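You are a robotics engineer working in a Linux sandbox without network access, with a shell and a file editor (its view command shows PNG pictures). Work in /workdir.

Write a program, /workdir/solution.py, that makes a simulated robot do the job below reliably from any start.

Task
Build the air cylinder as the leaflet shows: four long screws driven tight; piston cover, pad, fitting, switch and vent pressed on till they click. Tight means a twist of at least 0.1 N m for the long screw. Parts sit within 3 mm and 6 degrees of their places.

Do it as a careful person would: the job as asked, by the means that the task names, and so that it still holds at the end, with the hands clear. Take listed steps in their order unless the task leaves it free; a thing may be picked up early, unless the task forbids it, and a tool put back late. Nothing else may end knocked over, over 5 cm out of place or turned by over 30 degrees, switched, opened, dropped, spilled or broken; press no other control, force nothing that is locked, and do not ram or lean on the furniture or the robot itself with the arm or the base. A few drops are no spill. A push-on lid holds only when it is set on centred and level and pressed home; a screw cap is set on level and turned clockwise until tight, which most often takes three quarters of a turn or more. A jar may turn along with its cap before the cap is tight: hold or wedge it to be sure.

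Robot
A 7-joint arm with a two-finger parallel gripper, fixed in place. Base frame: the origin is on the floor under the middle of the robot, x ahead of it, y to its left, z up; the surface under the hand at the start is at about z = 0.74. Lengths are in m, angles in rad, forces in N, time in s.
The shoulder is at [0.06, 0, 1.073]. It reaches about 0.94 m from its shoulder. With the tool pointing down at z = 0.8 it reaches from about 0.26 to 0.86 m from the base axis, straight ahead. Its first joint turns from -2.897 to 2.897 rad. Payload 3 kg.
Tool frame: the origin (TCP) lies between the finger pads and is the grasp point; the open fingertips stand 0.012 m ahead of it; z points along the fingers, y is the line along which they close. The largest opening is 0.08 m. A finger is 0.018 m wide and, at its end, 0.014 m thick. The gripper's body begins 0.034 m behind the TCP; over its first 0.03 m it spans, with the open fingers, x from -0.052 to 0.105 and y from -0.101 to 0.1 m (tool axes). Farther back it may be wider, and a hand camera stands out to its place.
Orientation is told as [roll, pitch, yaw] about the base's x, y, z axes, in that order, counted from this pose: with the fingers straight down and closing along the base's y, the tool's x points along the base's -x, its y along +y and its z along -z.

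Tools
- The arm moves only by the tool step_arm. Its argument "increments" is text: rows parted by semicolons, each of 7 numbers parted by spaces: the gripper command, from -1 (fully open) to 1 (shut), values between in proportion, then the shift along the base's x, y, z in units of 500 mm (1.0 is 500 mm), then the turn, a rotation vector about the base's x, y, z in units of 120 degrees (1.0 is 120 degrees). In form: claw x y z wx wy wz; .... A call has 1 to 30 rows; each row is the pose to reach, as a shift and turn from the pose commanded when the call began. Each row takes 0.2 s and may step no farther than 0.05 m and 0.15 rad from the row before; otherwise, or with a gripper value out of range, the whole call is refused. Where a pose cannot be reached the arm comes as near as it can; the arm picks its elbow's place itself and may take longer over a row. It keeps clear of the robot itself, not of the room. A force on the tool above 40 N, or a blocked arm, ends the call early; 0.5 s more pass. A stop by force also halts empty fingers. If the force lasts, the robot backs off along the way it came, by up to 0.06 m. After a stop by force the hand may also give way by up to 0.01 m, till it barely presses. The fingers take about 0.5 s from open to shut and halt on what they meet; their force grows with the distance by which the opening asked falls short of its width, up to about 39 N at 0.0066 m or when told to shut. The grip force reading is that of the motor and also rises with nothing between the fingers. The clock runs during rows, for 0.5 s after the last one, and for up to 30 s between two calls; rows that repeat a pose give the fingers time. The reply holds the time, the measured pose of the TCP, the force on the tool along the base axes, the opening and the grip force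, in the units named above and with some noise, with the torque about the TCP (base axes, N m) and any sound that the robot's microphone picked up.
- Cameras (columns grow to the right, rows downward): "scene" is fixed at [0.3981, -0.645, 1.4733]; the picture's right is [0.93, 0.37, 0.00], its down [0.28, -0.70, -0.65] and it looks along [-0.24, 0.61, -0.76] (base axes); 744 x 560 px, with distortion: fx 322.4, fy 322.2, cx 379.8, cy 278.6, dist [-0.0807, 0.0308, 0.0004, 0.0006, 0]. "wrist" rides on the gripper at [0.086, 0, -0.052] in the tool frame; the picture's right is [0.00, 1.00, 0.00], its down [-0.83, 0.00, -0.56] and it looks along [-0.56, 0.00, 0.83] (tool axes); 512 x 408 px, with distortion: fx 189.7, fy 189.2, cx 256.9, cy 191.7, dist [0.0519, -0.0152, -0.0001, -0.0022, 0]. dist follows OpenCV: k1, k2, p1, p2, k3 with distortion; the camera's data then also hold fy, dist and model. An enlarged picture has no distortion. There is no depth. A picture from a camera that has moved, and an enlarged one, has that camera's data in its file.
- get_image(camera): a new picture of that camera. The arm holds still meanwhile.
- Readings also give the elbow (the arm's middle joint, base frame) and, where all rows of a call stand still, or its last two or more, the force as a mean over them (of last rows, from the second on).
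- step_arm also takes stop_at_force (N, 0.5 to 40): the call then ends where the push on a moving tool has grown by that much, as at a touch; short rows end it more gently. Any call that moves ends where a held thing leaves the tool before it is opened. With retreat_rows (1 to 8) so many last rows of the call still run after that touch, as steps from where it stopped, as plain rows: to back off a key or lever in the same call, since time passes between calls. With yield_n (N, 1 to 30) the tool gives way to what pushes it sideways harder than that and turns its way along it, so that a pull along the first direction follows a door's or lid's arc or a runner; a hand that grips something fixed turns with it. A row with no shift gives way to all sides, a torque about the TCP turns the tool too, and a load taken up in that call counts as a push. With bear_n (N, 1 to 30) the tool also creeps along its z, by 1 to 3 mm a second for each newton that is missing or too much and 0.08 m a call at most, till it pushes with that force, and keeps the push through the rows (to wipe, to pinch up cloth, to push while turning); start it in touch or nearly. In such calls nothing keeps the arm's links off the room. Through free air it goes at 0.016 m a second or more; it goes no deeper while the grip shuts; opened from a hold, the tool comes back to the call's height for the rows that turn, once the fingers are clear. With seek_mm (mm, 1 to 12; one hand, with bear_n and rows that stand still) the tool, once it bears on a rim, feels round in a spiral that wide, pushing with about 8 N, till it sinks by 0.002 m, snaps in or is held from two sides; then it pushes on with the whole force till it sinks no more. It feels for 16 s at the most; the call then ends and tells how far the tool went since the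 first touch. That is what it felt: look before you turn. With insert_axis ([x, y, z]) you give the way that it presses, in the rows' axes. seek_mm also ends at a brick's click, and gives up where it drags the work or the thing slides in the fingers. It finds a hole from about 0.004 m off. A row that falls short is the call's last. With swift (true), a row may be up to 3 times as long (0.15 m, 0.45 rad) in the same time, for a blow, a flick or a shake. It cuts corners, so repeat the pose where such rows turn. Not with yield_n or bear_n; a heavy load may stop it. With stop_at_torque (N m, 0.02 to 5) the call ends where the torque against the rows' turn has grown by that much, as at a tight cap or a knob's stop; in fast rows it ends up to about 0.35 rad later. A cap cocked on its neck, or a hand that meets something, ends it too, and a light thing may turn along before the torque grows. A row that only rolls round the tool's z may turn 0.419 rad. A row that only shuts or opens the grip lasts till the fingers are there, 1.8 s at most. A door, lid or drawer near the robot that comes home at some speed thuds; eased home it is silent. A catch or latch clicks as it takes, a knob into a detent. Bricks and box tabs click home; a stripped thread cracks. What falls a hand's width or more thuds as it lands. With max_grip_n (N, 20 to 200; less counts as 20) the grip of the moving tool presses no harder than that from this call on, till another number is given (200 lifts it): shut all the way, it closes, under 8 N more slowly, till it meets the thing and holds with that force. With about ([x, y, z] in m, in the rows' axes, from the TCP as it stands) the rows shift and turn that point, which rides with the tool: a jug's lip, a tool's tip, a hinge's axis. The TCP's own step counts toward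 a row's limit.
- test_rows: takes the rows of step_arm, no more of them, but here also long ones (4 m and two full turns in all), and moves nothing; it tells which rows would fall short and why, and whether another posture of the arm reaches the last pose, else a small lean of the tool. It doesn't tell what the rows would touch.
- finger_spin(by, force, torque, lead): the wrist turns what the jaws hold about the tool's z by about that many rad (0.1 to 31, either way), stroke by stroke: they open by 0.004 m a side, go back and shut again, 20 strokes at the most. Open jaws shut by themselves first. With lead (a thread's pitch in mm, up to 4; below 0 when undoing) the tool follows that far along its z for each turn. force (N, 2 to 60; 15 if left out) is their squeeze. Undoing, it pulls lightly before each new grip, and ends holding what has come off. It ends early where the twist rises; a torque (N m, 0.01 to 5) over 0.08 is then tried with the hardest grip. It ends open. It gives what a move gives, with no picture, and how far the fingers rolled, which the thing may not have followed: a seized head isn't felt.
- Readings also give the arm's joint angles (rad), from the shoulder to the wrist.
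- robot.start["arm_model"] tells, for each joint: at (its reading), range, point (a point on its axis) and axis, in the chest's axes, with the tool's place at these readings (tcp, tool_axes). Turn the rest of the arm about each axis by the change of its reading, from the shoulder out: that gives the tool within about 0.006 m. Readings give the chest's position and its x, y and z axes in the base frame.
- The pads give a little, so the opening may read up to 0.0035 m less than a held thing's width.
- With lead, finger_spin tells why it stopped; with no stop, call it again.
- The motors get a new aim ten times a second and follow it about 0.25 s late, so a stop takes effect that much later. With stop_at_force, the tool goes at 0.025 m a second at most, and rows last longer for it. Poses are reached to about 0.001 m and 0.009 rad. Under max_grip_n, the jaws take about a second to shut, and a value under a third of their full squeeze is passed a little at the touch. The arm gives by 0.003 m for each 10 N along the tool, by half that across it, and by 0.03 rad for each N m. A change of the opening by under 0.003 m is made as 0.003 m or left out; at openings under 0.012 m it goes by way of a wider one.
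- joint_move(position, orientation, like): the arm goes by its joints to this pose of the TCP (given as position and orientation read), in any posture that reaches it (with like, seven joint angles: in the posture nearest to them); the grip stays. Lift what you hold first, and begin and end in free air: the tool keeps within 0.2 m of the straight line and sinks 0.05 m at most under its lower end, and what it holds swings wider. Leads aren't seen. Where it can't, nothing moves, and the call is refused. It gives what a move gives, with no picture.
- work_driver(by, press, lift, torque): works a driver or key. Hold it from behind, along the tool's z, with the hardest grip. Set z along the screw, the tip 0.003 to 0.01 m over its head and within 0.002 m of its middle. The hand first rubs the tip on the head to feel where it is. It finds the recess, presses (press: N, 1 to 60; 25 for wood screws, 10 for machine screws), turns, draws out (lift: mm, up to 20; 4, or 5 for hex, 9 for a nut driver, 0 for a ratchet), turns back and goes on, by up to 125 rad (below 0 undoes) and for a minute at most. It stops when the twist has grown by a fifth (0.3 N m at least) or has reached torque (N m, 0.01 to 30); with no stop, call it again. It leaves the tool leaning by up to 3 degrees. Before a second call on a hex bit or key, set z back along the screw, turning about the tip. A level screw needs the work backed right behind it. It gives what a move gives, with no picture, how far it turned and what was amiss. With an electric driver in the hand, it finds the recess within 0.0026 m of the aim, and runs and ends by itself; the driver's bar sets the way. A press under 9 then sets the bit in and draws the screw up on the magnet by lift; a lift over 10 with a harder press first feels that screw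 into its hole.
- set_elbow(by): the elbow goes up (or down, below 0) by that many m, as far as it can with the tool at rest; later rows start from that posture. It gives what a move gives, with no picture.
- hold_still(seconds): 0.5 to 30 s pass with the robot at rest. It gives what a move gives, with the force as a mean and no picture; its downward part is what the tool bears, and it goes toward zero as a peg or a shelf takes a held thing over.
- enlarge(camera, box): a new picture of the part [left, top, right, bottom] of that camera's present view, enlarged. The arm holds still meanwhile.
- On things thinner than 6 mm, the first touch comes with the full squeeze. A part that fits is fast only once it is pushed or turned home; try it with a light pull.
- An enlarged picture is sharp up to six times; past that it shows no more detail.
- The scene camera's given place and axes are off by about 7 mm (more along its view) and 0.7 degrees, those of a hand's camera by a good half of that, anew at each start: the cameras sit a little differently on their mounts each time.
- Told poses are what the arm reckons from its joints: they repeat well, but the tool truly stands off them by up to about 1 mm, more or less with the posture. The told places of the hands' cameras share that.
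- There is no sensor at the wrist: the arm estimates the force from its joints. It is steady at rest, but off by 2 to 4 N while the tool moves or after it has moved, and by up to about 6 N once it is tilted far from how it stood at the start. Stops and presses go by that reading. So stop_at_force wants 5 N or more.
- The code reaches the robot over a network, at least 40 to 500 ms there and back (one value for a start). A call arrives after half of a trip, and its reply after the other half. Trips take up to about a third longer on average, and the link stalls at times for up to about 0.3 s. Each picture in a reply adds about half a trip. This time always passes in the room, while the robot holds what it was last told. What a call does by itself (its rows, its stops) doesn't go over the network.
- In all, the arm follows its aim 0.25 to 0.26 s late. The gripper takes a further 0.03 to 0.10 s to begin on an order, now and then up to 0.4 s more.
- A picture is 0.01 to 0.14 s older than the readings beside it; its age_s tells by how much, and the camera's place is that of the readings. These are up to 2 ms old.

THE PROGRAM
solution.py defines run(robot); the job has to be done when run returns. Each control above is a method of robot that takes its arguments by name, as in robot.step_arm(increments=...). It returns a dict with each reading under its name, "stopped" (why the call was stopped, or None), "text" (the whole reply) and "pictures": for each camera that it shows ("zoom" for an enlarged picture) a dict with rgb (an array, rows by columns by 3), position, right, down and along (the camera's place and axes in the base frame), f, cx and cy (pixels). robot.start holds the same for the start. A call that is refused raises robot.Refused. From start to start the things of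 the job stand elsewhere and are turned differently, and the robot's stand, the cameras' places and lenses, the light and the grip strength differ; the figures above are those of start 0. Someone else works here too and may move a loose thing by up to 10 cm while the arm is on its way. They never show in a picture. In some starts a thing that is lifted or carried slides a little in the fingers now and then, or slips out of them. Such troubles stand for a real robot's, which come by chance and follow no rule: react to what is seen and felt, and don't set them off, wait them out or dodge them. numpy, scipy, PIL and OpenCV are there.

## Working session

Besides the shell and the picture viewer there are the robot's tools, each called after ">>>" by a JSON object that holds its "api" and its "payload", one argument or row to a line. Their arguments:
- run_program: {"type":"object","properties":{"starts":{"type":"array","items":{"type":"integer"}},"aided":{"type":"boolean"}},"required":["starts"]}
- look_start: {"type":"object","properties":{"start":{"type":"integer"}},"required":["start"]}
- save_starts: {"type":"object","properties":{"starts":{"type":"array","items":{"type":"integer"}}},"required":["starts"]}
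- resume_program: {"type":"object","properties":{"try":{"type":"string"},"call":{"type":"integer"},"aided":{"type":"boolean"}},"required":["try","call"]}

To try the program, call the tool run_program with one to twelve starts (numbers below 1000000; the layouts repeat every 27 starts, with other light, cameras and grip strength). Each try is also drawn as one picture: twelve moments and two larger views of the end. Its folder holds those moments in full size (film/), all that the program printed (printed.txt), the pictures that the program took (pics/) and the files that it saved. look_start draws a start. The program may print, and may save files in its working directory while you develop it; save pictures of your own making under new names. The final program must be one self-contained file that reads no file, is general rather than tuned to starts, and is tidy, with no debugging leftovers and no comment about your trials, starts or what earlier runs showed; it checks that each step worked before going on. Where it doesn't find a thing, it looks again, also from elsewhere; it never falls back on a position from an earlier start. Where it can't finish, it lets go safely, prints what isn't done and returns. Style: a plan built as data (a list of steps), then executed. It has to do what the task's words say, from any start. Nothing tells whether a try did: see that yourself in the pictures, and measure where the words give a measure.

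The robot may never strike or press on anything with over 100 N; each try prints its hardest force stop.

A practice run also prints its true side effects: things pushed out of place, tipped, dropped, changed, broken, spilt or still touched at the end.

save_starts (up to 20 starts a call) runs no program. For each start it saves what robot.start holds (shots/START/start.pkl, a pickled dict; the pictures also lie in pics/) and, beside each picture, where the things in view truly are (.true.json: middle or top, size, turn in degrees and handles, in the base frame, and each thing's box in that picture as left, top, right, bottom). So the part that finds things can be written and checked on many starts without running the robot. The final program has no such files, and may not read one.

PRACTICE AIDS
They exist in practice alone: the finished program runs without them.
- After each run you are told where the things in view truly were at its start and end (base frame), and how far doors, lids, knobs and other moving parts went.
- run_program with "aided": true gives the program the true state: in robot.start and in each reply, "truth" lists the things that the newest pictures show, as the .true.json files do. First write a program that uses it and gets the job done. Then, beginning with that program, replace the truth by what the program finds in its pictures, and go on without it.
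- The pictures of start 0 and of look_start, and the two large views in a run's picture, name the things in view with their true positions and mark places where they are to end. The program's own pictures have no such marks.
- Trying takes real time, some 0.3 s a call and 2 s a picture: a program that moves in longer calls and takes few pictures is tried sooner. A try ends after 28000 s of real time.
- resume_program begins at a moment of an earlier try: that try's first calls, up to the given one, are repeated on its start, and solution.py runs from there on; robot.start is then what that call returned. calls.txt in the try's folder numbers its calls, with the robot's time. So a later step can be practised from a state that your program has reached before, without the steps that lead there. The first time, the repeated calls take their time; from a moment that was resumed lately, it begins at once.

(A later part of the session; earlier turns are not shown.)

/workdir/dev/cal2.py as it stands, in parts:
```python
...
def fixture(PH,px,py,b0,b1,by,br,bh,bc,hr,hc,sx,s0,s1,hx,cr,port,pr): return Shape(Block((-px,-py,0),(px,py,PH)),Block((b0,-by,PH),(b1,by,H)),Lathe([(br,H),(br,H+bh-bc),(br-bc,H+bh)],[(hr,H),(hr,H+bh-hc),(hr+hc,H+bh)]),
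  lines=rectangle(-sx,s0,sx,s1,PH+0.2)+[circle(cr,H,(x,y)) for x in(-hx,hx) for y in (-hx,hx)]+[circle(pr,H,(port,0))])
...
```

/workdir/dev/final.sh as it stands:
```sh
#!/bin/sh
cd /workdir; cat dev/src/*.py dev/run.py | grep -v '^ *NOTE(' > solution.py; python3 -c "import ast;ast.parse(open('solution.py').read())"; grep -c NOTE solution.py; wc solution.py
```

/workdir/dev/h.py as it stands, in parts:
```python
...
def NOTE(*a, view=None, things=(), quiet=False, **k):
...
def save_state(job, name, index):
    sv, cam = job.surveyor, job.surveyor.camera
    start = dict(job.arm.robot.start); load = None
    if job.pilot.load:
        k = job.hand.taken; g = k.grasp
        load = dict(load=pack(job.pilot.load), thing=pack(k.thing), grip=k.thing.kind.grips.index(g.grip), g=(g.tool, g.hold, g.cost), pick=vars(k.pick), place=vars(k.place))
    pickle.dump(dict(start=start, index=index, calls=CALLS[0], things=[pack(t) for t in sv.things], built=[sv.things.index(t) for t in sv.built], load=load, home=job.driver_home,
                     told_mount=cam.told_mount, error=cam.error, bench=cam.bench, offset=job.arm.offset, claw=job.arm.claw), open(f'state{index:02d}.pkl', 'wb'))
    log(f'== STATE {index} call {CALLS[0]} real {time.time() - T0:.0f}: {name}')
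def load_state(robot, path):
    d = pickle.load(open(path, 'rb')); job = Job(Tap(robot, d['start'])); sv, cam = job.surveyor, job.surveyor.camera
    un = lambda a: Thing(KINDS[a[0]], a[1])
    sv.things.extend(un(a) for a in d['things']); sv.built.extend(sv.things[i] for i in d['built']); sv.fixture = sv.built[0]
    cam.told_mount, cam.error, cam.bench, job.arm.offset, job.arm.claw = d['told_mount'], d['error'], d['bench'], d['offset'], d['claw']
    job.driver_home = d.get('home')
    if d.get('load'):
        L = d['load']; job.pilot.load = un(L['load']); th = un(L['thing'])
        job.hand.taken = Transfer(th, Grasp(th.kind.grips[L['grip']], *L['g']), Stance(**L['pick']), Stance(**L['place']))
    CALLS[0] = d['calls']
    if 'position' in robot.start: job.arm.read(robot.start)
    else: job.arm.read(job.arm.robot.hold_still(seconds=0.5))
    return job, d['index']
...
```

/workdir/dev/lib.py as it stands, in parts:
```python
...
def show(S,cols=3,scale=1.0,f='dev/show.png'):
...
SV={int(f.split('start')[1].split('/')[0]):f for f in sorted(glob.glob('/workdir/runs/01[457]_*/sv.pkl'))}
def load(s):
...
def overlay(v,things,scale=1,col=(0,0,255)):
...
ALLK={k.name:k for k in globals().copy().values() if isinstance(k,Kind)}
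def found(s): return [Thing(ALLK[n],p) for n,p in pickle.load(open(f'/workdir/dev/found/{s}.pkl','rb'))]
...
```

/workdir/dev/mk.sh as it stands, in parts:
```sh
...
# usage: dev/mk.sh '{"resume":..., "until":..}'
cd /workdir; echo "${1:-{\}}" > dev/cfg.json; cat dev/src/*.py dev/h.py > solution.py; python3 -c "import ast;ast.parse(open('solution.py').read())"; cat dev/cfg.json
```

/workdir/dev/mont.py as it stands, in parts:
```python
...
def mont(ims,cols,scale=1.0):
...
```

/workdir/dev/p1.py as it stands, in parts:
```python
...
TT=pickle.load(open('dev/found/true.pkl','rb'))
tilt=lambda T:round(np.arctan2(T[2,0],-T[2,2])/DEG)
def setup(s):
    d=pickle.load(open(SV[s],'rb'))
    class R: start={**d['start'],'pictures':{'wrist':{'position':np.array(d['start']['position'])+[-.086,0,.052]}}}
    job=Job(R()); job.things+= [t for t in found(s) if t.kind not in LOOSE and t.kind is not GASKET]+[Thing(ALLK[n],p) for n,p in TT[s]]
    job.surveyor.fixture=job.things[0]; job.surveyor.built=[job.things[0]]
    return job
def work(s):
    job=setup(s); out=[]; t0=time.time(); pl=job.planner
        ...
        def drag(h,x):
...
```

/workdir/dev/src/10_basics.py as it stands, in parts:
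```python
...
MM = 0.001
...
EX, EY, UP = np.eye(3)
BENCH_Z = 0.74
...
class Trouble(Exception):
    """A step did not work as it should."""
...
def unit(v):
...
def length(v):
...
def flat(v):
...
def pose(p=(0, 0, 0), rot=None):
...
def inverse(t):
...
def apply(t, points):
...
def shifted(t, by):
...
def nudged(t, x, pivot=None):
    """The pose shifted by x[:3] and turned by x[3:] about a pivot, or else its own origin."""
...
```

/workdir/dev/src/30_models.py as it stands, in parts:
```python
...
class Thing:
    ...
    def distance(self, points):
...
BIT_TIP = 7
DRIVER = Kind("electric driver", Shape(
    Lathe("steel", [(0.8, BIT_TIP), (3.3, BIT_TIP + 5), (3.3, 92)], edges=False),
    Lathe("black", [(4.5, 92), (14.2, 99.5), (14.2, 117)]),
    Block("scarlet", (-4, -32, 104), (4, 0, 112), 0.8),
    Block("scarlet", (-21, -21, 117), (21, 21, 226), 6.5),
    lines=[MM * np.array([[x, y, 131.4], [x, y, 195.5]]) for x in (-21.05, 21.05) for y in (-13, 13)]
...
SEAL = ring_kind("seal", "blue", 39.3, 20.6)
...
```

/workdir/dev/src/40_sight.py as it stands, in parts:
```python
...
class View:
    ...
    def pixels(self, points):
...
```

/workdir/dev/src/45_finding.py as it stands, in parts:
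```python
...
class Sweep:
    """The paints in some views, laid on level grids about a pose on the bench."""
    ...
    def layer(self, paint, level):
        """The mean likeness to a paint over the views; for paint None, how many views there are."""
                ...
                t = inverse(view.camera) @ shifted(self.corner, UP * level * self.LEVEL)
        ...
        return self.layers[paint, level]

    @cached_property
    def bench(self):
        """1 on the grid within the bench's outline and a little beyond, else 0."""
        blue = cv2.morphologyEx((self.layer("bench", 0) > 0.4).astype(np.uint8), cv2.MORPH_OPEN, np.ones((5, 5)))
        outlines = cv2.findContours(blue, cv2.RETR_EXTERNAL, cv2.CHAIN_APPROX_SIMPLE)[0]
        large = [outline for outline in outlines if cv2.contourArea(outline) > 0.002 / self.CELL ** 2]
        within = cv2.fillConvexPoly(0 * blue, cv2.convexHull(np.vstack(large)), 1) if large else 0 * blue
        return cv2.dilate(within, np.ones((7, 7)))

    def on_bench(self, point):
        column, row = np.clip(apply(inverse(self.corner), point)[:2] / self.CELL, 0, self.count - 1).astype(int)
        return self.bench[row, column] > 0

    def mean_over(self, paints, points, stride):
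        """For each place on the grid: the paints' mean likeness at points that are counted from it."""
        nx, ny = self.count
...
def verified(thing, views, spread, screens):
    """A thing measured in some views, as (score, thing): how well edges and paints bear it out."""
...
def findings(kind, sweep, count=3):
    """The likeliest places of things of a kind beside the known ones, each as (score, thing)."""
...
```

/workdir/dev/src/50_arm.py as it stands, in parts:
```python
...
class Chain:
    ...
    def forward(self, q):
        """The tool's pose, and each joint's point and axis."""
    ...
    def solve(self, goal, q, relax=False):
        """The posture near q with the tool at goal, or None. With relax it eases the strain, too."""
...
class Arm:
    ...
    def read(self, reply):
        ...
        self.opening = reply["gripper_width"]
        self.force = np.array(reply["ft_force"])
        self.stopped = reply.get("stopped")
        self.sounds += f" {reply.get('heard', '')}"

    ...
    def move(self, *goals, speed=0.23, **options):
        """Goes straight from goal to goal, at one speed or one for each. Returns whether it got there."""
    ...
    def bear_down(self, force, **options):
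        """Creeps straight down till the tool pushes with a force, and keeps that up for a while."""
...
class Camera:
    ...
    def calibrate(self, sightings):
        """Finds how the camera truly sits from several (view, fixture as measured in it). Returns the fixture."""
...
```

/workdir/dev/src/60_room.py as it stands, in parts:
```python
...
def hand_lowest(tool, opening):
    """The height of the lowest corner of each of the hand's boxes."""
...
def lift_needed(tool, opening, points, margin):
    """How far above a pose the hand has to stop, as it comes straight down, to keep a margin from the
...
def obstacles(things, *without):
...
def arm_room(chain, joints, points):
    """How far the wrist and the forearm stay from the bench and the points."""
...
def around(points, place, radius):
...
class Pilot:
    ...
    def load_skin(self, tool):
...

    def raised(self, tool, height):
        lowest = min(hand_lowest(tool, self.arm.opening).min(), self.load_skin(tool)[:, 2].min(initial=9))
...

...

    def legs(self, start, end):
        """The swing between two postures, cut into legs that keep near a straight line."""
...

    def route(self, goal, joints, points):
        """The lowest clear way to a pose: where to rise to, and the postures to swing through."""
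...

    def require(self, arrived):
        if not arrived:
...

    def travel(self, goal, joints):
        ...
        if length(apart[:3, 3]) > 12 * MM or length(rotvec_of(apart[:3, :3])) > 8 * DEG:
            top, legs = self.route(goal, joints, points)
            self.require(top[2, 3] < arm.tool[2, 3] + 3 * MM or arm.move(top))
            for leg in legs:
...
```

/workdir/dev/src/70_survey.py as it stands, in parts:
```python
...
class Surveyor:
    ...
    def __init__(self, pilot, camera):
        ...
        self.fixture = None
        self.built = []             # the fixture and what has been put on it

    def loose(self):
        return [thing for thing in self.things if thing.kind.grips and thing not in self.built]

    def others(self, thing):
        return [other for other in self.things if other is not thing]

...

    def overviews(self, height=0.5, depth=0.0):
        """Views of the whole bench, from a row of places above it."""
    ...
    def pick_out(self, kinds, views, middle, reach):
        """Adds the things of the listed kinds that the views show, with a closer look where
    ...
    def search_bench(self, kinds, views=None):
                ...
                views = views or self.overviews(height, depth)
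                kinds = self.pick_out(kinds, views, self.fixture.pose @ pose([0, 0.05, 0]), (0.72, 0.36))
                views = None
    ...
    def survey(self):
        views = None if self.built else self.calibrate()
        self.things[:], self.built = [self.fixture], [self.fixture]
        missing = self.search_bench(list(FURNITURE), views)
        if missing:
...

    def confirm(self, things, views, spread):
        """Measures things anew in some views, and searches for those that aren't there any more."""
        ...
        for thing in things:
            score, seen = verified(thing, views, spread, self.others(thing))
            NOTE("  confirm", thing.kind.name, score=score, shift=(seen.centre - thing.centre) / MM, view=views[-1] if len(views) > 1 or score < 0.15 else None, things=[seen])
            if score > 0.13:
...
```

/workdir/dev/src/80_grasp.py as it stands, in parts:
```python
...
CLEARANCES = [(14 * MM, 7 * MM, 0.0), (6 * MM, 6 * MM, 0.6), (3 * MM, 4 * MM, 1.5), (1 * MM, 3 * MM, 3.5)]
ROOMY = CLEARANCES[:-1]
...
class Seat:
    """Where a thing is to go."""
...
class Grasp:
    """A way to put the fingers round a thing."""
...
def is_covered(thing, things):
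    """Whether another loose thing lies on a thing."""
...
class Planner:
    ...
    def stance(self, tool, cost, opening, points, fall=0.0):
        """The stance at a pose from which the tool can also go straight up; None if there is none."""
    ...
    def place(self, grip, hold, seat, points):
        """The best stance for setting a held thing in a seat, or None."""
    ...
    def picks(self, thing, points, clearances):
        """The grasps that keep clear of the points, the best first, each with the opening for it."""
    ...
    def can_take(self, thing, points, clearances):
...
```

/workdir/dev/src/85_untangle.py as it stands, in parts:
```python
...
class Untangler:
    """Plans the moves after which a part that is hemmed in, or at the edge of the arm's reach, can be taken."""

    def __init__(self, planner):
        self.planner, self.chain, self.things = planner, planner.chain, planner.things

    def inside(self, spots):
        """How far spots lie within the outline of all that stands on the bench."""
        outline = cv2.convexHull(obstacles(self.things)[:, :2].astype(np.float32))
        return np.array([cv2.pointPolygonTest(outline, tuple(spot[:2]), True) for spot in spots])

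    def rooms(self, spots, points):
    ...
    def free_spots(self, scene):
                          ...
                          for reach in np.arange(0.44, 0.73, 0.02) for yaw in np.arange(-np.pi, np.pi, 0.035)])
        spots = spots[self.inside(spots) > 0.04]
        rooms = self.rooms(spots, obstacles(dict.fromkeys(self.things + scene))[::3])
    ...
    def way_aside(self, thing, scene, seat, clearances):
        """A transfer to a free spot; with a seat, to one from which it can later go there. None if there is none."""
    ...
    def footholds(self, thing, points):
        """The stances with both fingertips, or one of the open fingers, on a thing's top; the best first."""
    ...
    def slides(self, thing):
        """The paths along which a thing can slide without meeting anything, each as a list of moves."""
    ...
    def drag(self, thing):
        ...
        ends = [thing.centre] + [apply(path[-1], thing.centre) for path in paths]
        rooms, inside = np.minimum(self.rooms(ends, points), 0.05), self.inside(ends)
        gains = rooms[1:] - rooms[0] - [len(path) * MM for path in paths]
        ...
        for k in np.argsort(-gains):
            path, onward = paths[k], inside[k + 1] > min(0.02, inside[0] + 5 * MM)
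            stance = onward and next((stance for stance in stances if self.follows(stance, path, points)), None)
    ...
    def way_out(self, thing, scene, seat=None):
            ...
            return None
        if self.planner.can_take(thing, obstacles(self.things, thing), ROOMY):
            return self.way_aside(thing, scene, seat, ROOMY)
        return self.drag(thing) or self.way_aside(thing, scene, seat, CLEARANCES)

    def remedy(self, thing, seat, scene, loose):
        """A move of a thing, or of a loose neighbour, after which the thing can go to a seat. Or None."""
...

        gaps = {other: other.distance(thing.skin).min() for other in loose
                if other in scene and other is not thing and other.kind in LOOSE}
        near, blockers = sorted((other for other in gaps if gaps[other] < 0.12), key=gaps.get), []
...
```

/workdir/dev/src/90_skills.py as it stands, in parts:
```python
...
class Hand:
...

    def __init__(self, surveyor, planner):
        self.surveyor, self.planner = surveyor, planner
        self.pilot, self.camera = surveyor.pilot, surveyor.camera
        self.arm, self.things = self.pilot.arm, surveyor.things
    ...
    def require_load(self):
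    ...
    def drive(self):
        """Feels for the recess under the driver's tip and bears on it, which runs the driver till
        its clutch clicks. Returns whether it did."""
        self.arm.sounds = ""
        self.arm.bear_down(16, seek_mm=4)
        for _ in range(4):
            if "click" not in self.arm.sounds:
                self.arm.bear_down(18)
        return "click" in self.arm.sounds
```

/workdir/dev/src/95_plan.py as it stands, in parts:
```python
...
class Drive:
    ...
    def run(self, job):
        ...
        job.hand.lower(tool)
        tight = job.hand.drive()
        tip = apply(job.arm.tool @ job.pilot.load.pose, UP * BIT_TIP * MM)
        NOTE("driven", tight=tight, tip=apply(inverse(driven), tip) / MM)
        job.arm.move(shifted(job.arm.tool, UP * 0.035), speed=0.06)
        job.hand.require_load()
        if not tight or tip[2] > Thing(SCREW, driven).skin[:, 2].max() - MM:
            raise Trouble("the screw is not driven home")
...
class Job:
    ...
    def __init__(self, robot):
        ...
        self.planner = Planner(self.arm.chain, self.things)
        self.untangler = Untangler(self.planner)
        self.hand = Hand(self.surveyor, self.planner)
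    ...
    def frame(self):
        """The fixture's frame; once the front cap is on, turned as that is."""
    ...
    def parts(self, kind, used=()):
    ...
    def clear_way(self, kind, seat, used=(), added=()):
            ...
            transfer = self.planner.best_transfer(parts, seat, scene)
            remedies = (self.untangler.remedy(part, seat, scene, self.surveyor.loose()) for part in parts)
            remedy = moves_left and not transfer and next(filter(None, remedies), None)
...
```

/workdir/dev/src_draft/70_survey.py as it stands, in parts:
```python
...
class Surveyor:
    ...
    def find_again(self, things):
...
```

```bash
cd /workdir && export OMP_NUM_THREADS=1 OPENBLAS_NUM_THREADS=1 && cat > dev/t.py <<'EOF'
from lib import *
d=pickle.load(open('/workdir/runs/028_start27/state25.pkl','rb'))
class R: start=d['start']
job=Job(R()); un=lambda a:Thing(ALLK[a[0]],a[1])
job.things+=[un(a) for a in d['things']]
L=d['load']; job.pilot.load=un(L['load'])
q=np.array([0.382, 0.166, 0.093, 1.848, -0.077, 0.902, 0.206]); job.arm.joints=q; job.arm.tool=job.arm.chain.forward(q)[0]; job.arm.opening=.042
g=Grasp(DRIVER.grips[0],*L['g'])
pl=job.planner.place(g.grip,g.hold,Seat([d['home']],0.03,BENCH_Z+.07),obstacles(job.things))
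print(pl.tool, length(flat(pl.tool[:3,3]-job.arm.chain.shoulder)))
j=pl.joints
for h in np.arange(0.02,0.3,0.02):
    k=job.arm.chain.solve(job.pilot.raised(pl.tool,h),j); print(round(h,2),k); j=j if k is None else k
for s in sorted(SV):
    D=load(s); sw=Sweep(D['wide'],D['fix'].pose@pose([0,0.05,0]),(0.72,0.36))
    blue=cv2.morphologyEx((sw.layer("bench",0)>0.4).astype(np.uint8),cv2.MORPH_OPEN,np.ones((5,5)))
    cs=sorted(cv2.findContours(blue,cv2.RETR_EXTERNAL,cv2.CHAIN_APPROX_SIMPLE)[0],key=cv2.contourArea)[::-1]
    f=lambda c:np.round((np.r_[c[:,0].min(0),c[:,0].max(0)]*sw.CELL-[.72,.31,.72,.31])/MM)
    print(s,[round(cv2.contourArea(c)*sw.CELL**2,3) for c in cs[:4]],f(cs[0]),'ang %.1f'%cv2.minAreaRect(cs[0])[2], 'parts', np.round(np.r_[(P:=apply(inverse(D['fix'].pose),obstacles(found(s)))[:,:2]).min(0),P.max(0)]/MM))
EOF
cd dev && python3 t.py
```

```text
[[-0.7431 -0.6463  0.1735  0.8471]
 [-0.6298  0.7631  0.1453  0.1888]
 [-0.2263 -0.0012 -0.9741  0.9497]
 [ 0.      0.      0.      1.    ]] 0.8093801423213122
0.02 [ 0.2002  0.8681  0.0261  1.0859  0.1021  0.9872 -0.5356]
0.04 [ 0.2002  0.8526  0.0254  1.0616  0.1006  1.0269 -0.5313]
0.06 [ 0.2003  0.8402  0.0247  1.0321  0.099   1.0686 -0.5269]
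0.08 [ 0.2004  0.8323  0.0241  0.9951  0.0973  1.1134 -0.5222]
0.1 [ 0.2005  0.8296  0.0236  0.9488  0.0956  1.1621 -0.5174]
0.12 [ 0.2006  0.8339  0.0233  0.8906  0.0939  1.2158 -0.5121]
0.14 [ 0.2008  0.848   0.023   0.815   0.0919  1.277  -0.5063]
0.16 [ 0.2011  0.8799  0.0231  0.7076  0.0896  1.3521 -0.4994]
0.18 None
0.2 None
0.22 None
0.24 None
0.26 None
0.28 None
0 [0.552, 0.002] [-597. -190.  600.  408.] ang 90.0 parts [-472. -184.  490.  520.]
1 [0.617] [-597. -190.  600.  408.] ang 90.0 parts [-477. -191.  414.  507.]
2 [0.614] [-600. -190.  600.  408.] ang 90.0 parts [-442. -195.  488.  546.]
3 [0.617] [-597. -190.  600.  408.] ang 0.0 parts [-500. -159.  460.  526.]
4 [0.621] [-597. -190.  600.  408.] ang 90.0 parts [-474. -159.  427.  518.]
5 [0.607, 0.0] [-600. -190.  600.  408.] ang 90.0 parts [-516. -182.  538.  489.]
6 [0.606, 0.0] [-597. -190.  600.  408.] ang 90.0 parts [-441. -185.  447.  532.]
7 [0.609] [-597. -190.  600.  408.] ang 90.0 parts [-457. -167.  481.  497.]
8 [0.612, 0.0, 0.0] [-597. -188.  600.  408.] ang 90.0 parts [-557. -166.  497.  546.]
9 [0.614, 0.0, 0.0, 0.0] [-597. -190.  600.  408.] ang 90.0 parts [-478. -183.  548.  524.]
10 [0.61, 0.0] [-597. -190.  600.  408.] ang 90.0 parts [-489. -173.  475.  506.]
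11 [0.626] [-597. -190.  598.  408.] ang 90.0 parts [-474. -186.  486.  540.]
12 [0.625] [-597. -190.  600.  408.] ang 90.0 parts [-435. -163.  518.  520.]
13 [0.603, 0.001] [-597. -190.  600.  408.] ang 90.0 parts [-483. -172.  552.  487.]
14 [0.608, 0.0] [-600. -190.  600.  408.] ang 90.0 parts [-411. -185.  528.  525.]
17 [0.619, 0.0] [-597. -190.  600.  408.] ang -0.0 parts [-508. -159.  492.  536.]
20 [0.619] [-600. -190.  602.  408.] ang -0.0 parts [-508. -164.  488.  527.]
22 [0.575, 0.001, 0.0] [-597. -190.  602.  408.] ang 0.0 parts [-524. -184.  528.  501.]
24 [0.61, 0.0] [-597. -190.  600.  408.] ang -0.0 parts [-471. -156.  549.  534.]
26 [0.613, 0.001, 0.0, 0.0] [-597. -190.  598.  408.] ang 90.0 parts [-512. -167.  453.  537.]
```

```bash
cd /workdir && grep -A8 'seek_mm' runs/028*/replies.txt | grep 'moment\|orient\|^---'; grep -A6 'stop_at_force=8' runs/028*/replies.txt | grep 'moment\|orient\|^---'
```

```text
--- 372 step_arm bear_n=16 insert_axis=[0, 0, -1] seek_mm=4
orientation: [-0.007, -0.281, 0.332]
moment: [0.13, 0.39, 0.07]
--- 381 step_arm bear_n=16 insert_axis=[0, 0, -1] seek_mm=4
orientation: [-0.004, -0.265, 0.33]
moment: [0.09, 0.16, 0.1]
--- 391 step_arm bear_n=16 insert_axis=[0, 0, -1] seek_mm=4
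orientation: [-0.005, -0.267, 0.283]
moment: [-0.09, -0.34, 0.46]
--- 400 step_arm bear_n=16 insert_axis=[0, 0, -1] seek_mm=4
orientation: [-0.009, -0.234, 0.318]
moment: [0.11, 0.26, 0.84]
--- 363 step_arm stop_at_force=8
orientation: [-0.009, -0.26, 0.707]
moment: [-0.08, 0.3, 0.16]
--- 371 step_arm stop_at_force=8
orientation: [0.0, -0.265, 0.263]
moment: [0.16, 0.08, 0.15]
--- 380 step_arm stop_at_force=8
orientation: [-0.002, -0.264, 0.264]
moment: [0.07, 0.25, 0.13]
--- 390 step_arm stop_at_force=8
orientation: [0.0, -0.257, 0.257]
moment: [0.11, 0.08, 0.2]
--- 399 step_arm stop_at_force=8
orientation: [0.0, -0.224, 0.26]
moment: [0.0, 0.18, 0.12]
```

```bash
cd /workdir && python3 - <<'EOF'
import re
def sub(f,a,b,n=1):
    p='dev/src/'+f; s=open(p).read(); assert s.count(a)>=1,(f,a); open(p,'w').write(s.replace(a,b,n))
# route
s=open('dev/src/60_room.py').read()
i=s.index('    def raised(self'); j=s.index('    def legs(self')
s=s[:i]+'''    def height(self, tool):
        """How far above the bench the hand and its load are."""
        return min(hand_lowest(tool, self.arm.opening).min(), self.load_skin(tool)[:, 2].min(initial=9)) - BENCH_Z

    def raised(self, tool, height):
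        return shifted(tool, UP * max(0.0, height - self.height(tool)))

    def lifted(self, joints, height, reach=1.0):
        """A posture with the hand raised to a height and drawn in to a reach, if the arm can do that."""
        tool = self.chain.forward(joints)[0]
        out = flat(tool[:3, 3] - self.chain.shoulder)
        higher = self.chain.solve(self.raised(shifted(tool, unit(out) * min(0.0, reach - length(out))), height), joints)
        return joints if higher is None else higher

    def swing_is_clear(self, start, end, points):
        floor = min(self.CRUISE, *(self.height(self.chain.forward(joints)[0]) for joints in (start, end))) - 0.03
        points = points[points[:, 2] > BENCH_Z + floor - 0.03]
        for joints in np.linspace(start, end, int(np.abs(end - start).max() / 0.04) + 2):
            tool = self.chain.forward(joints)[0]
            load, near = self.load_skin(tool), around(points, tool[:3, 3], 0.3)
            if (self.height(tool) < floor or arm_room(self.chain, joints, points) < 0.02
                    or lift_needed(tool, self.arm.opening, near, 0.015) > 0
                    or (len(load) and len(near) and cKDTree(load).query(near)[0].min() < 0.02)):
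                return False
        return True

'''+s[j:]
i=s.index('    def route(self'); j=s.index('    def require(self')
s=s[:i]+'''    def route(self, joints, points):
        """The lowest clear way to above a posture, direct or else nearer to the shoulder:
        the pose to rise to, and the postures to swing through."""
        for detour in (False, True):
            start, end = self.arm.joints, joints
            for height in np.arange(2, 20) * self.CRUISE / 8:
                start, end = self.lifted(start, height), self.lifted(end, height)
                stops = [start, *[self.lifted(stop, height, 0.6) for stop in (start, end) if detour], end]
                swings = list(zip(stops, stops[1:]))
                if height >= self.CRUISE and all(self.swing_is_clear(*swing, points) for swing in swings):
                    return self.chain.forward(start)[0], [leg for swing in swings for leg in self.legs(*swing)]
        raise Trouble("there is no clear way for the arm")

'''+s[j:]
s=s.replace('''            top, legs = self.route(goal, joints, points)
''','''            there = self.chain.solve(goal, joints)
            top, legs = self.route(joints if there is None else there, points)
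''')
open('dev/src/60_room.py','w').write(s)

sub('50_arm.py','''        self.force = np.array(reply["ft_force"])
''','''        self.force, self.twist = np.array(reply["ft_force"]), reply["moment"][2]
''')
sub('90_skills.py','''        self.arm.sounds = ""
        self.arm.bear_down(16, seek_mm=4)
        for _ in range(4):
            if "click" not in self.arm.sounds:
                self.arm.bear_down(18)
        return "click" in self.arm.sounds
''','''        arm, slack = self.arm, self.arm.twist
        arm.sounds = ""
        arm.bear_down(16, seek_mm=4)
        for _ in range(4):
            if "click" not in arm.sounds:
                arm.bear_down(18)
        tip = apply(arm.tool @ self.pilot.load.pose, UP * BIT_TIP * MM)
        self.draw_out(tip, slack)
        return tip if "click" in arm.sounds else None

    def draw_out(self, tip, slack):
        """Lifts the bit out of the recess, after giving way to the twist that would wedge it there."""
        arm = self.arm
        for _ in range(6):
            twist = arm.twist - slack
            NOTE("draw out", twist=twist, force=arm.force, z=arm.tool[2, 3] / MM)
            if abs(twist) > 0.15:
                arm.move(nudged(arm.tool, np.r_[np.zeros(5), np.clip(0.07 * twist, -0.05, 0.05)], tip))
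            elif arm.move(shifted(arm.tool, UP * 12 * MM), speed=0.02, stop_at_force=25):
                break
        self.pilot.require(arm.move(shifted(arm.tool, UP * 0.025), speed=0.04))
''')
sub('90_skills.py','''        its clutch clicks. Returns whether it did."""''','''        its clutch clicks. Returns where the tip was then, or None if there was no click."""''')
sub('95_plan.py','''        tight = job.hand.drive()
        tip = apply(job.arm.tool @ job.pilot.load.pose, UP * BIT_TIP * MM)
        NOTE("driven", tight=tight, tip=apply(inverse(driven), tip) / MM)
        job.arm.move(shifted(job.arm.tool, UP * 0.035), speed=0.06)
        job.hand.require_load()
        if not tight or tip[2] >''','''        tip = job.hand.drive()
        NOTE("driven", tip=None if tip is None else apply(inverse(driven), tip) / MM)
        job.hand.require_load()
        if tip is None or tip[2] >''')

# bench outline
sub('45_finding.py','''    def on_bench(self, point):''','''    def outline(self):
        """The corners of the bench's largest bare stretch, in the base frame."""
        cells = cv2.convexHull(max(self.bare, key=cv2.contourArea))[:, 0]
        return apply(self.corner, np.c_[cells, np.zeros(len(cells))] * self.CELL)

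    def on_bench(self, point):''')
sub('45_finding.py','''    @cached_property
    def bench(self):
        """1 on the grid within the bench's outline and a little beyond, else 0."""
        blue = cv2.morphologyEx((self.layer("bench", 0) > 0.4).astype(np.uint8), cv2.MORPH_OPEN, np.ones((5, 5)))
        outlines = cv2.findContours(blue, cv2.RETR_EXTERNAL, cv2.CHAIN_APPROX_SIMPLE)[0]
        large = [outline for outline in outlines if cv2.contourArea(outline) > 0.002 / self.CELL ** 2]
        within = cv2.fillConvexPoly(0 * blue, cv2.convexHull(np.vstack(large)), 1) if large else 0 * blue
        return cv2.dilate(within, np.ones((7, 7)))
''','''    @cached_property
    def bare(self):
        """The contours of the stretches of bare bench."""
        blue = cv2.morphologyEx((self.layer("bench", 0) > 0.4).astype(np.uint8), cv2.MORPH_OPEN, np.ones((5, 5)))
        contours = cv2.findContours(blue, cv2.RETR_EXTERNAL, cv2.CHAIN_APPROX_SIMPLE)[0]
        return [contour for contour in contours if cv2.contourArea(contour) > 0.002 / self.CELL ** 2]

    @cached_property
    def bench(self):
        """1 on the grid within the bench's outline and a little beyond, else 0."""
        within = np.zeros(self.count[::-1], np.uint8)
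        if self.bare:
            cv2.fillConvexPoly(within, cv2.convexHull(np.vstack(self.bare)), 1)
        return cv2.dilate(within, np.ones((7, 7)))
''')
sub('70_survey.py','''        self.built = []             # the fixture and what has been put on it
''','''        self.built = []             # the fixture and what has been put on it
        self.outline = None         # of the bench
''')
sub('70_survey.py','''    def overviews(self''','''    def whole_bench(self):
        """The middle of the stretch to be searched, and its reach to either side."""
        return self.fixture.pose @ pose([0, 0.05, 0]), (0.72, 0.36)

    def overviews(self''')
sub('70_survey.py','''self.pick_out(kinds, views, self.fixture.pose @ pose([0, 0.05, 0]), (0.72, 0.36))''','''self.pick_out(kinds, views, *self.whole_bench())''')
sub('70_survey.py','''        views = None if self.built else self.calibrate()
        self.things[:], self.built = [self.fixture], [self.fixture]
''','''        views = self.overviews() if self.built else self.calibrate()
        self.things[:], self.built = [self.fixture], [self.fixture]
        self.outline = Sweep(views, *self.whole_bench()).outline()[:, :2].astype(np.float32)
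''')
sub('70_survey.py','''    def others(self, thing):''','''    def inside(self, spots):
        """How far spots lie within the bench's outline."""
        return np.array([cv2.pointPolygonTest(self.outline, tuple(spot[:2]), True) for spot in spots])

    def others(self, thing):''')
sub('70_survey.py','''            score, seen = verified(thing, views, spread, self.others(thing))
''','''            score, seen = self.find_again(thing, views, spread)
''')
sub('70_survey.py','''    def confirm(self, things''','''    def find_again(self, thing, views, spread):
        """A thing as the views show it, with its score: where it was or, if that fits clearly better, nearby."""
        others = self.others(thing)
        score, seen = verified(thing, views, spread, others)
        if score < 0.28:
            sweep = Sweep(views, pose(flat(thing.centre) + UP * BENCH_Z), (0.16, 0.16), others)
            for finding in findings(thing.kind, sweep, 2)[:1]:
                NOTE("  nearby", thing.kind.name, here=score, there=finding[0], shift=(finding[1].centre - thing.centre) / MM)
                if finding[0] > max(0.22, score + 0.08):
                    return finding
        return score, seen

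    def confirm(self, things''')

sub('85_untangle.py','''    def __init__(self, planner):
        self.planner, self.chain, self.things = planner, planner.chain, planner.things

    def inside(self, spots):
        """How far spots lie within the outline of all that stands on the bench."""
        outline = cv2.convexHull(obstacles(self.things)[:, :2].astype(np.float32))
        return np.array([cv2.pointPolygonTest(outline, tuple(spot[:2]), True) for spot in spots])
''','''    def __init__(self, surveyor, planner):
        self.surveyor, self.planner, self.chain, self.things = surveyor, planner, planner.chain, planner.things
''')
sub('85_untangle.py','spots[self.inside(spots) > 0.04]','spots[self.surveyor.inside(spots) > 0.07]')
sub('85_untangle.py','0.05), self.inside(ends)','0.05), self.surveyor.inside(ends)')
sub('85_untangle.py','inside[k + 1] > min(0.02, inside[0] + 5 * MM)','inside[k + 1] > min(0.05, inside[0])')
sub('85_untangle.py','''        if self.planner.can_take(thing, obstacles(self.things, thing), ROOMY):
            return self.way_aside(thing, scene, seat, ROOMY)
        return self.drag(thing) or self.way_aside(thing, scene, seat, CLEARANCES)''','''        return (self.way_aside(thing, scene, seat, ROOMY) or self.drag(thing)
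                or self.way_aside(thing, scene, seat, CLEARANCES))''')
sub('85_untangle.py','def remedy(self, thing, seat, scene, loose):','def remedy(self, thing, seat, scene):')
sub('85_untangle.py','for other in loose\n','for other in self.surveyor.loose()\n')
sub('95_plan.py','remedy(part, seat, scene, self.surveyor.loose())','remedy(part, seat, scene)')
sub('95_plan.py','Untangler(self.planner)','Untangler(self.surveyor, self.planner)')

s=open('dev/h.py').read()
s=s.replace("home=job.driver_home,","home=job.driver_home, outline=sv.outline,").replace("    job.driver_home = d.get('home')\n","    job.driver_home = d.get('home')\n    sv.outline = d['outline'] if 'outline' in d else apply(sv.fixture.pose, [[-.6,-.19,0],[.6,-.19,0],[.6,.41,0],[-.6,.41,0]])[:, :2].astype(np.float32)\n")
open('dev/h.py','w').write(s)
s=open('dev/p1.py').read()
s=s.replace("job.surveyor.built=[job.things[0]]\n","job.surveyor.built=[job.things[0]]\n    job.surveyor.outline=apply(job.things[0].pose, [[-.6,-.19,0],[.6,-.19,0],[.6,.41,0],[-.6,.41,0]])[:, :2].astype(np.float32)\n")
open('dev/p1.py','w').write(s)
EOF
export OMP_NUM_THREADS=1 OPENBLAS_NUM_THREADS=1; time python3 dev/p1.py 3 4 5 10
```

```text
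3 51s [aside rod 2.2/0.2 by 398]; [DRAG front cap 0.2 op31 t-5 by [  5. -19.] tw 45]; [DRAG vent 3.7 op8 t5 by [ -6. -70.] tw 0]; (33s); **nopush seal; **nopush magnet; [DRAG bush 3.4 op80 t-30 by [ 26. -97.] tw 0]; (no wiper); driver 0.6 t-35
4 47s (21s); tight; **seal NONE; [DRAG wiper 6.4 op80 t25 by [-97.  26.] tw 0]; driver 0.0 t0
5 48s [DRAG pad 5.9 op19 t50 by [ 26. -97.] tw 0]; (24s); vent 0.7/1.4 t37/-55 f0 10s; driver 0.2 t-5
10 58s [aside rod 0.0/0.0 by 296]; (35s); [DRAG pad 3.6 op80 t25 by [ 26. -97.] tw 0]; vent 0.9/0.9 t-17/75 f3 6s; driver 0.5 t-25
real	1m49.345s
user	3m21.366s
sys	0m0.367s
```

```bash
cd /workdir && export OMP_NUM_THREADS=1 OPENBLAS_NUM_THREADS=1 && cat > dev/t.py <<'EOF'
from p1 import *
for s in (3,9):
    print(s,[t.kind.name for t in found(s)]); print([n for n,p in TT[s]])
job=setup(4); pl=job.planner; un=job.untangler
F=job.frame()
for t in job.parts(SEAL): print(apply(inverse(F),t.centre)/MM, length(flat(t.centre-job.arm.chain.shoulder)))
t=max(job.parts(SEAL),key=lambda t:length(flat(t.centre)))
pts=obstacles(job.things,t)
for cl in (ROOMY,CLEARANCES):
    P=[(g,o,pl.stance(g.tool,0,o,pts)) for g,o in pl.picks(t,pts,cl)]
    print(len(P),[(round(g.cost,1),tilt(g.tool),bool(st)) for g,o,st in P][:20])
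print('covered',is_covered(t,job.things))
for o in job.things:
    if o is not t and o.distance(t.skin).min()<.08: print(o.kind.name,o.distance(t.skin).min()/MM,apply(inverse(F),o.centre)/MM)
print(len(un.footholds(t,pts)),len(list(un.slides(t))))
D=load(4)
ims=[]
for v in D['wide']:
    p=v.pixels(t.centre)
    if v.within(p,10):
        im=overlay(v,[t],3); c=(p*3).astype(int); im=cv2.copyMakeBorder(im,200,200,200,200,0)[c[1]:c[1]+400,c[0]:c[0]+400]; ims.append(im)
cv2.imwrite('dev/show.png',mont(ims,len(ims)))
EOF
python3 dev/t.py
```

```text
3 ['fixture', 'leaflet', 'cap holder', 'screw rack', 'switch rack', 'driver rack', 'gasket holder', 'leaflet', 'long screw', 'long screw', 'long screw', 'long screw', 'switch', 'electric driver', 'hand driver', 'gasket', 'seal', 'seal', 'piston cover', 'bumper', 'pad', 'barrel', 'bush', 'magnet', 'vent', 'front cap', 'spring', 'fitting']
['rod', 'seal', 'magnet', 'seal', 'spring', 'bumper', 'gasket', 'barrel', 'front cap', 'bush', 'piston cover', 'pad', 'fitting', 'vent']
9 ['fixture', 'switch rack', 'cap holder', 'leaflet', 'screw rack', 'driver rack', 'gasket holder', 'switch', 'leaflet', 'long screw', 'long screw', 'long screw', 'long screw', 'electric driver', 'hand driver', 'gasket', 'seal', 'piston cover', 'magnet', 'wiper', 'barrel', 'rod', 'front cap', 'bumper', 'vent', 'pad', 'bush', 'spring', 'seal']
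['rod', 'seal', 'magnet', 'seal', 'spring', 'bumper', 'gasket', 'barrel', 'front cap', 'bush', 'wiper', 'piston cover', 'pad', 'fitting', 'vent']
[116.7751  67.0884   4.4752] 0.6289411294958774
[-427.6859  224.7969    4.4778] 0.8602195112826257
42 [(np.float64(0.1), -20, False), (np.float64(0.2), -20, False), (np.float64(0.2), -20, False), (np.float64(0.2), -25, True), (np.float64(0.2), -25, True), (np.float64(0.3), -25, False), (np.float64(0.3), -25, False), (np.float64(0.5), 20, False), (np.float64(0.5), 20, False), (np.float64(0.5), 20, False), (np.float64(0.5), 20, False), (np.float64(0.5), 25, False), (np.float64(0.5), 25, False), (np.float64(0.5), 20, False), (np.float64(0.5), 25, False), (np.float64(0.5), 25, False), (np.float64(0.6), 25, True), (np.float64(0.6), 25, True), (np.float64(0.6), 30, False), (np.float64(0.6), 30, False)]
42 [(np.float64(0.1), -20, False), (np.float64(0.2), -20, False), (np.float64(0.2), -20, False), (np.float64(0.2), -25, True), (np.float64(0.2), -25, True), (np.float64(0.3), -25, False), (np.float64(0.3), -25, False), (np.float64(0.5), 20, False), (np.float64(0.5), 20, False), (np.float64(0.5), 20, False), (np.float64(0.5), 20, False), (np.float64(0.5), 25, False), (np.float64(0.5), 25, False), (np.float64(0.5), 20, False), (np.float64(0.5), 25, False), (np.float64(0.5), 25, False), (np.float64(0.6), 25, True), (np.float64(0.6), 25, True), (np.float64(0.6), 30, False), (np.float64(0.6), 30, False)]
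covered False
bumper 65.73932843466626 [-342.0558  172.2443    4.912 ]
40 68
```

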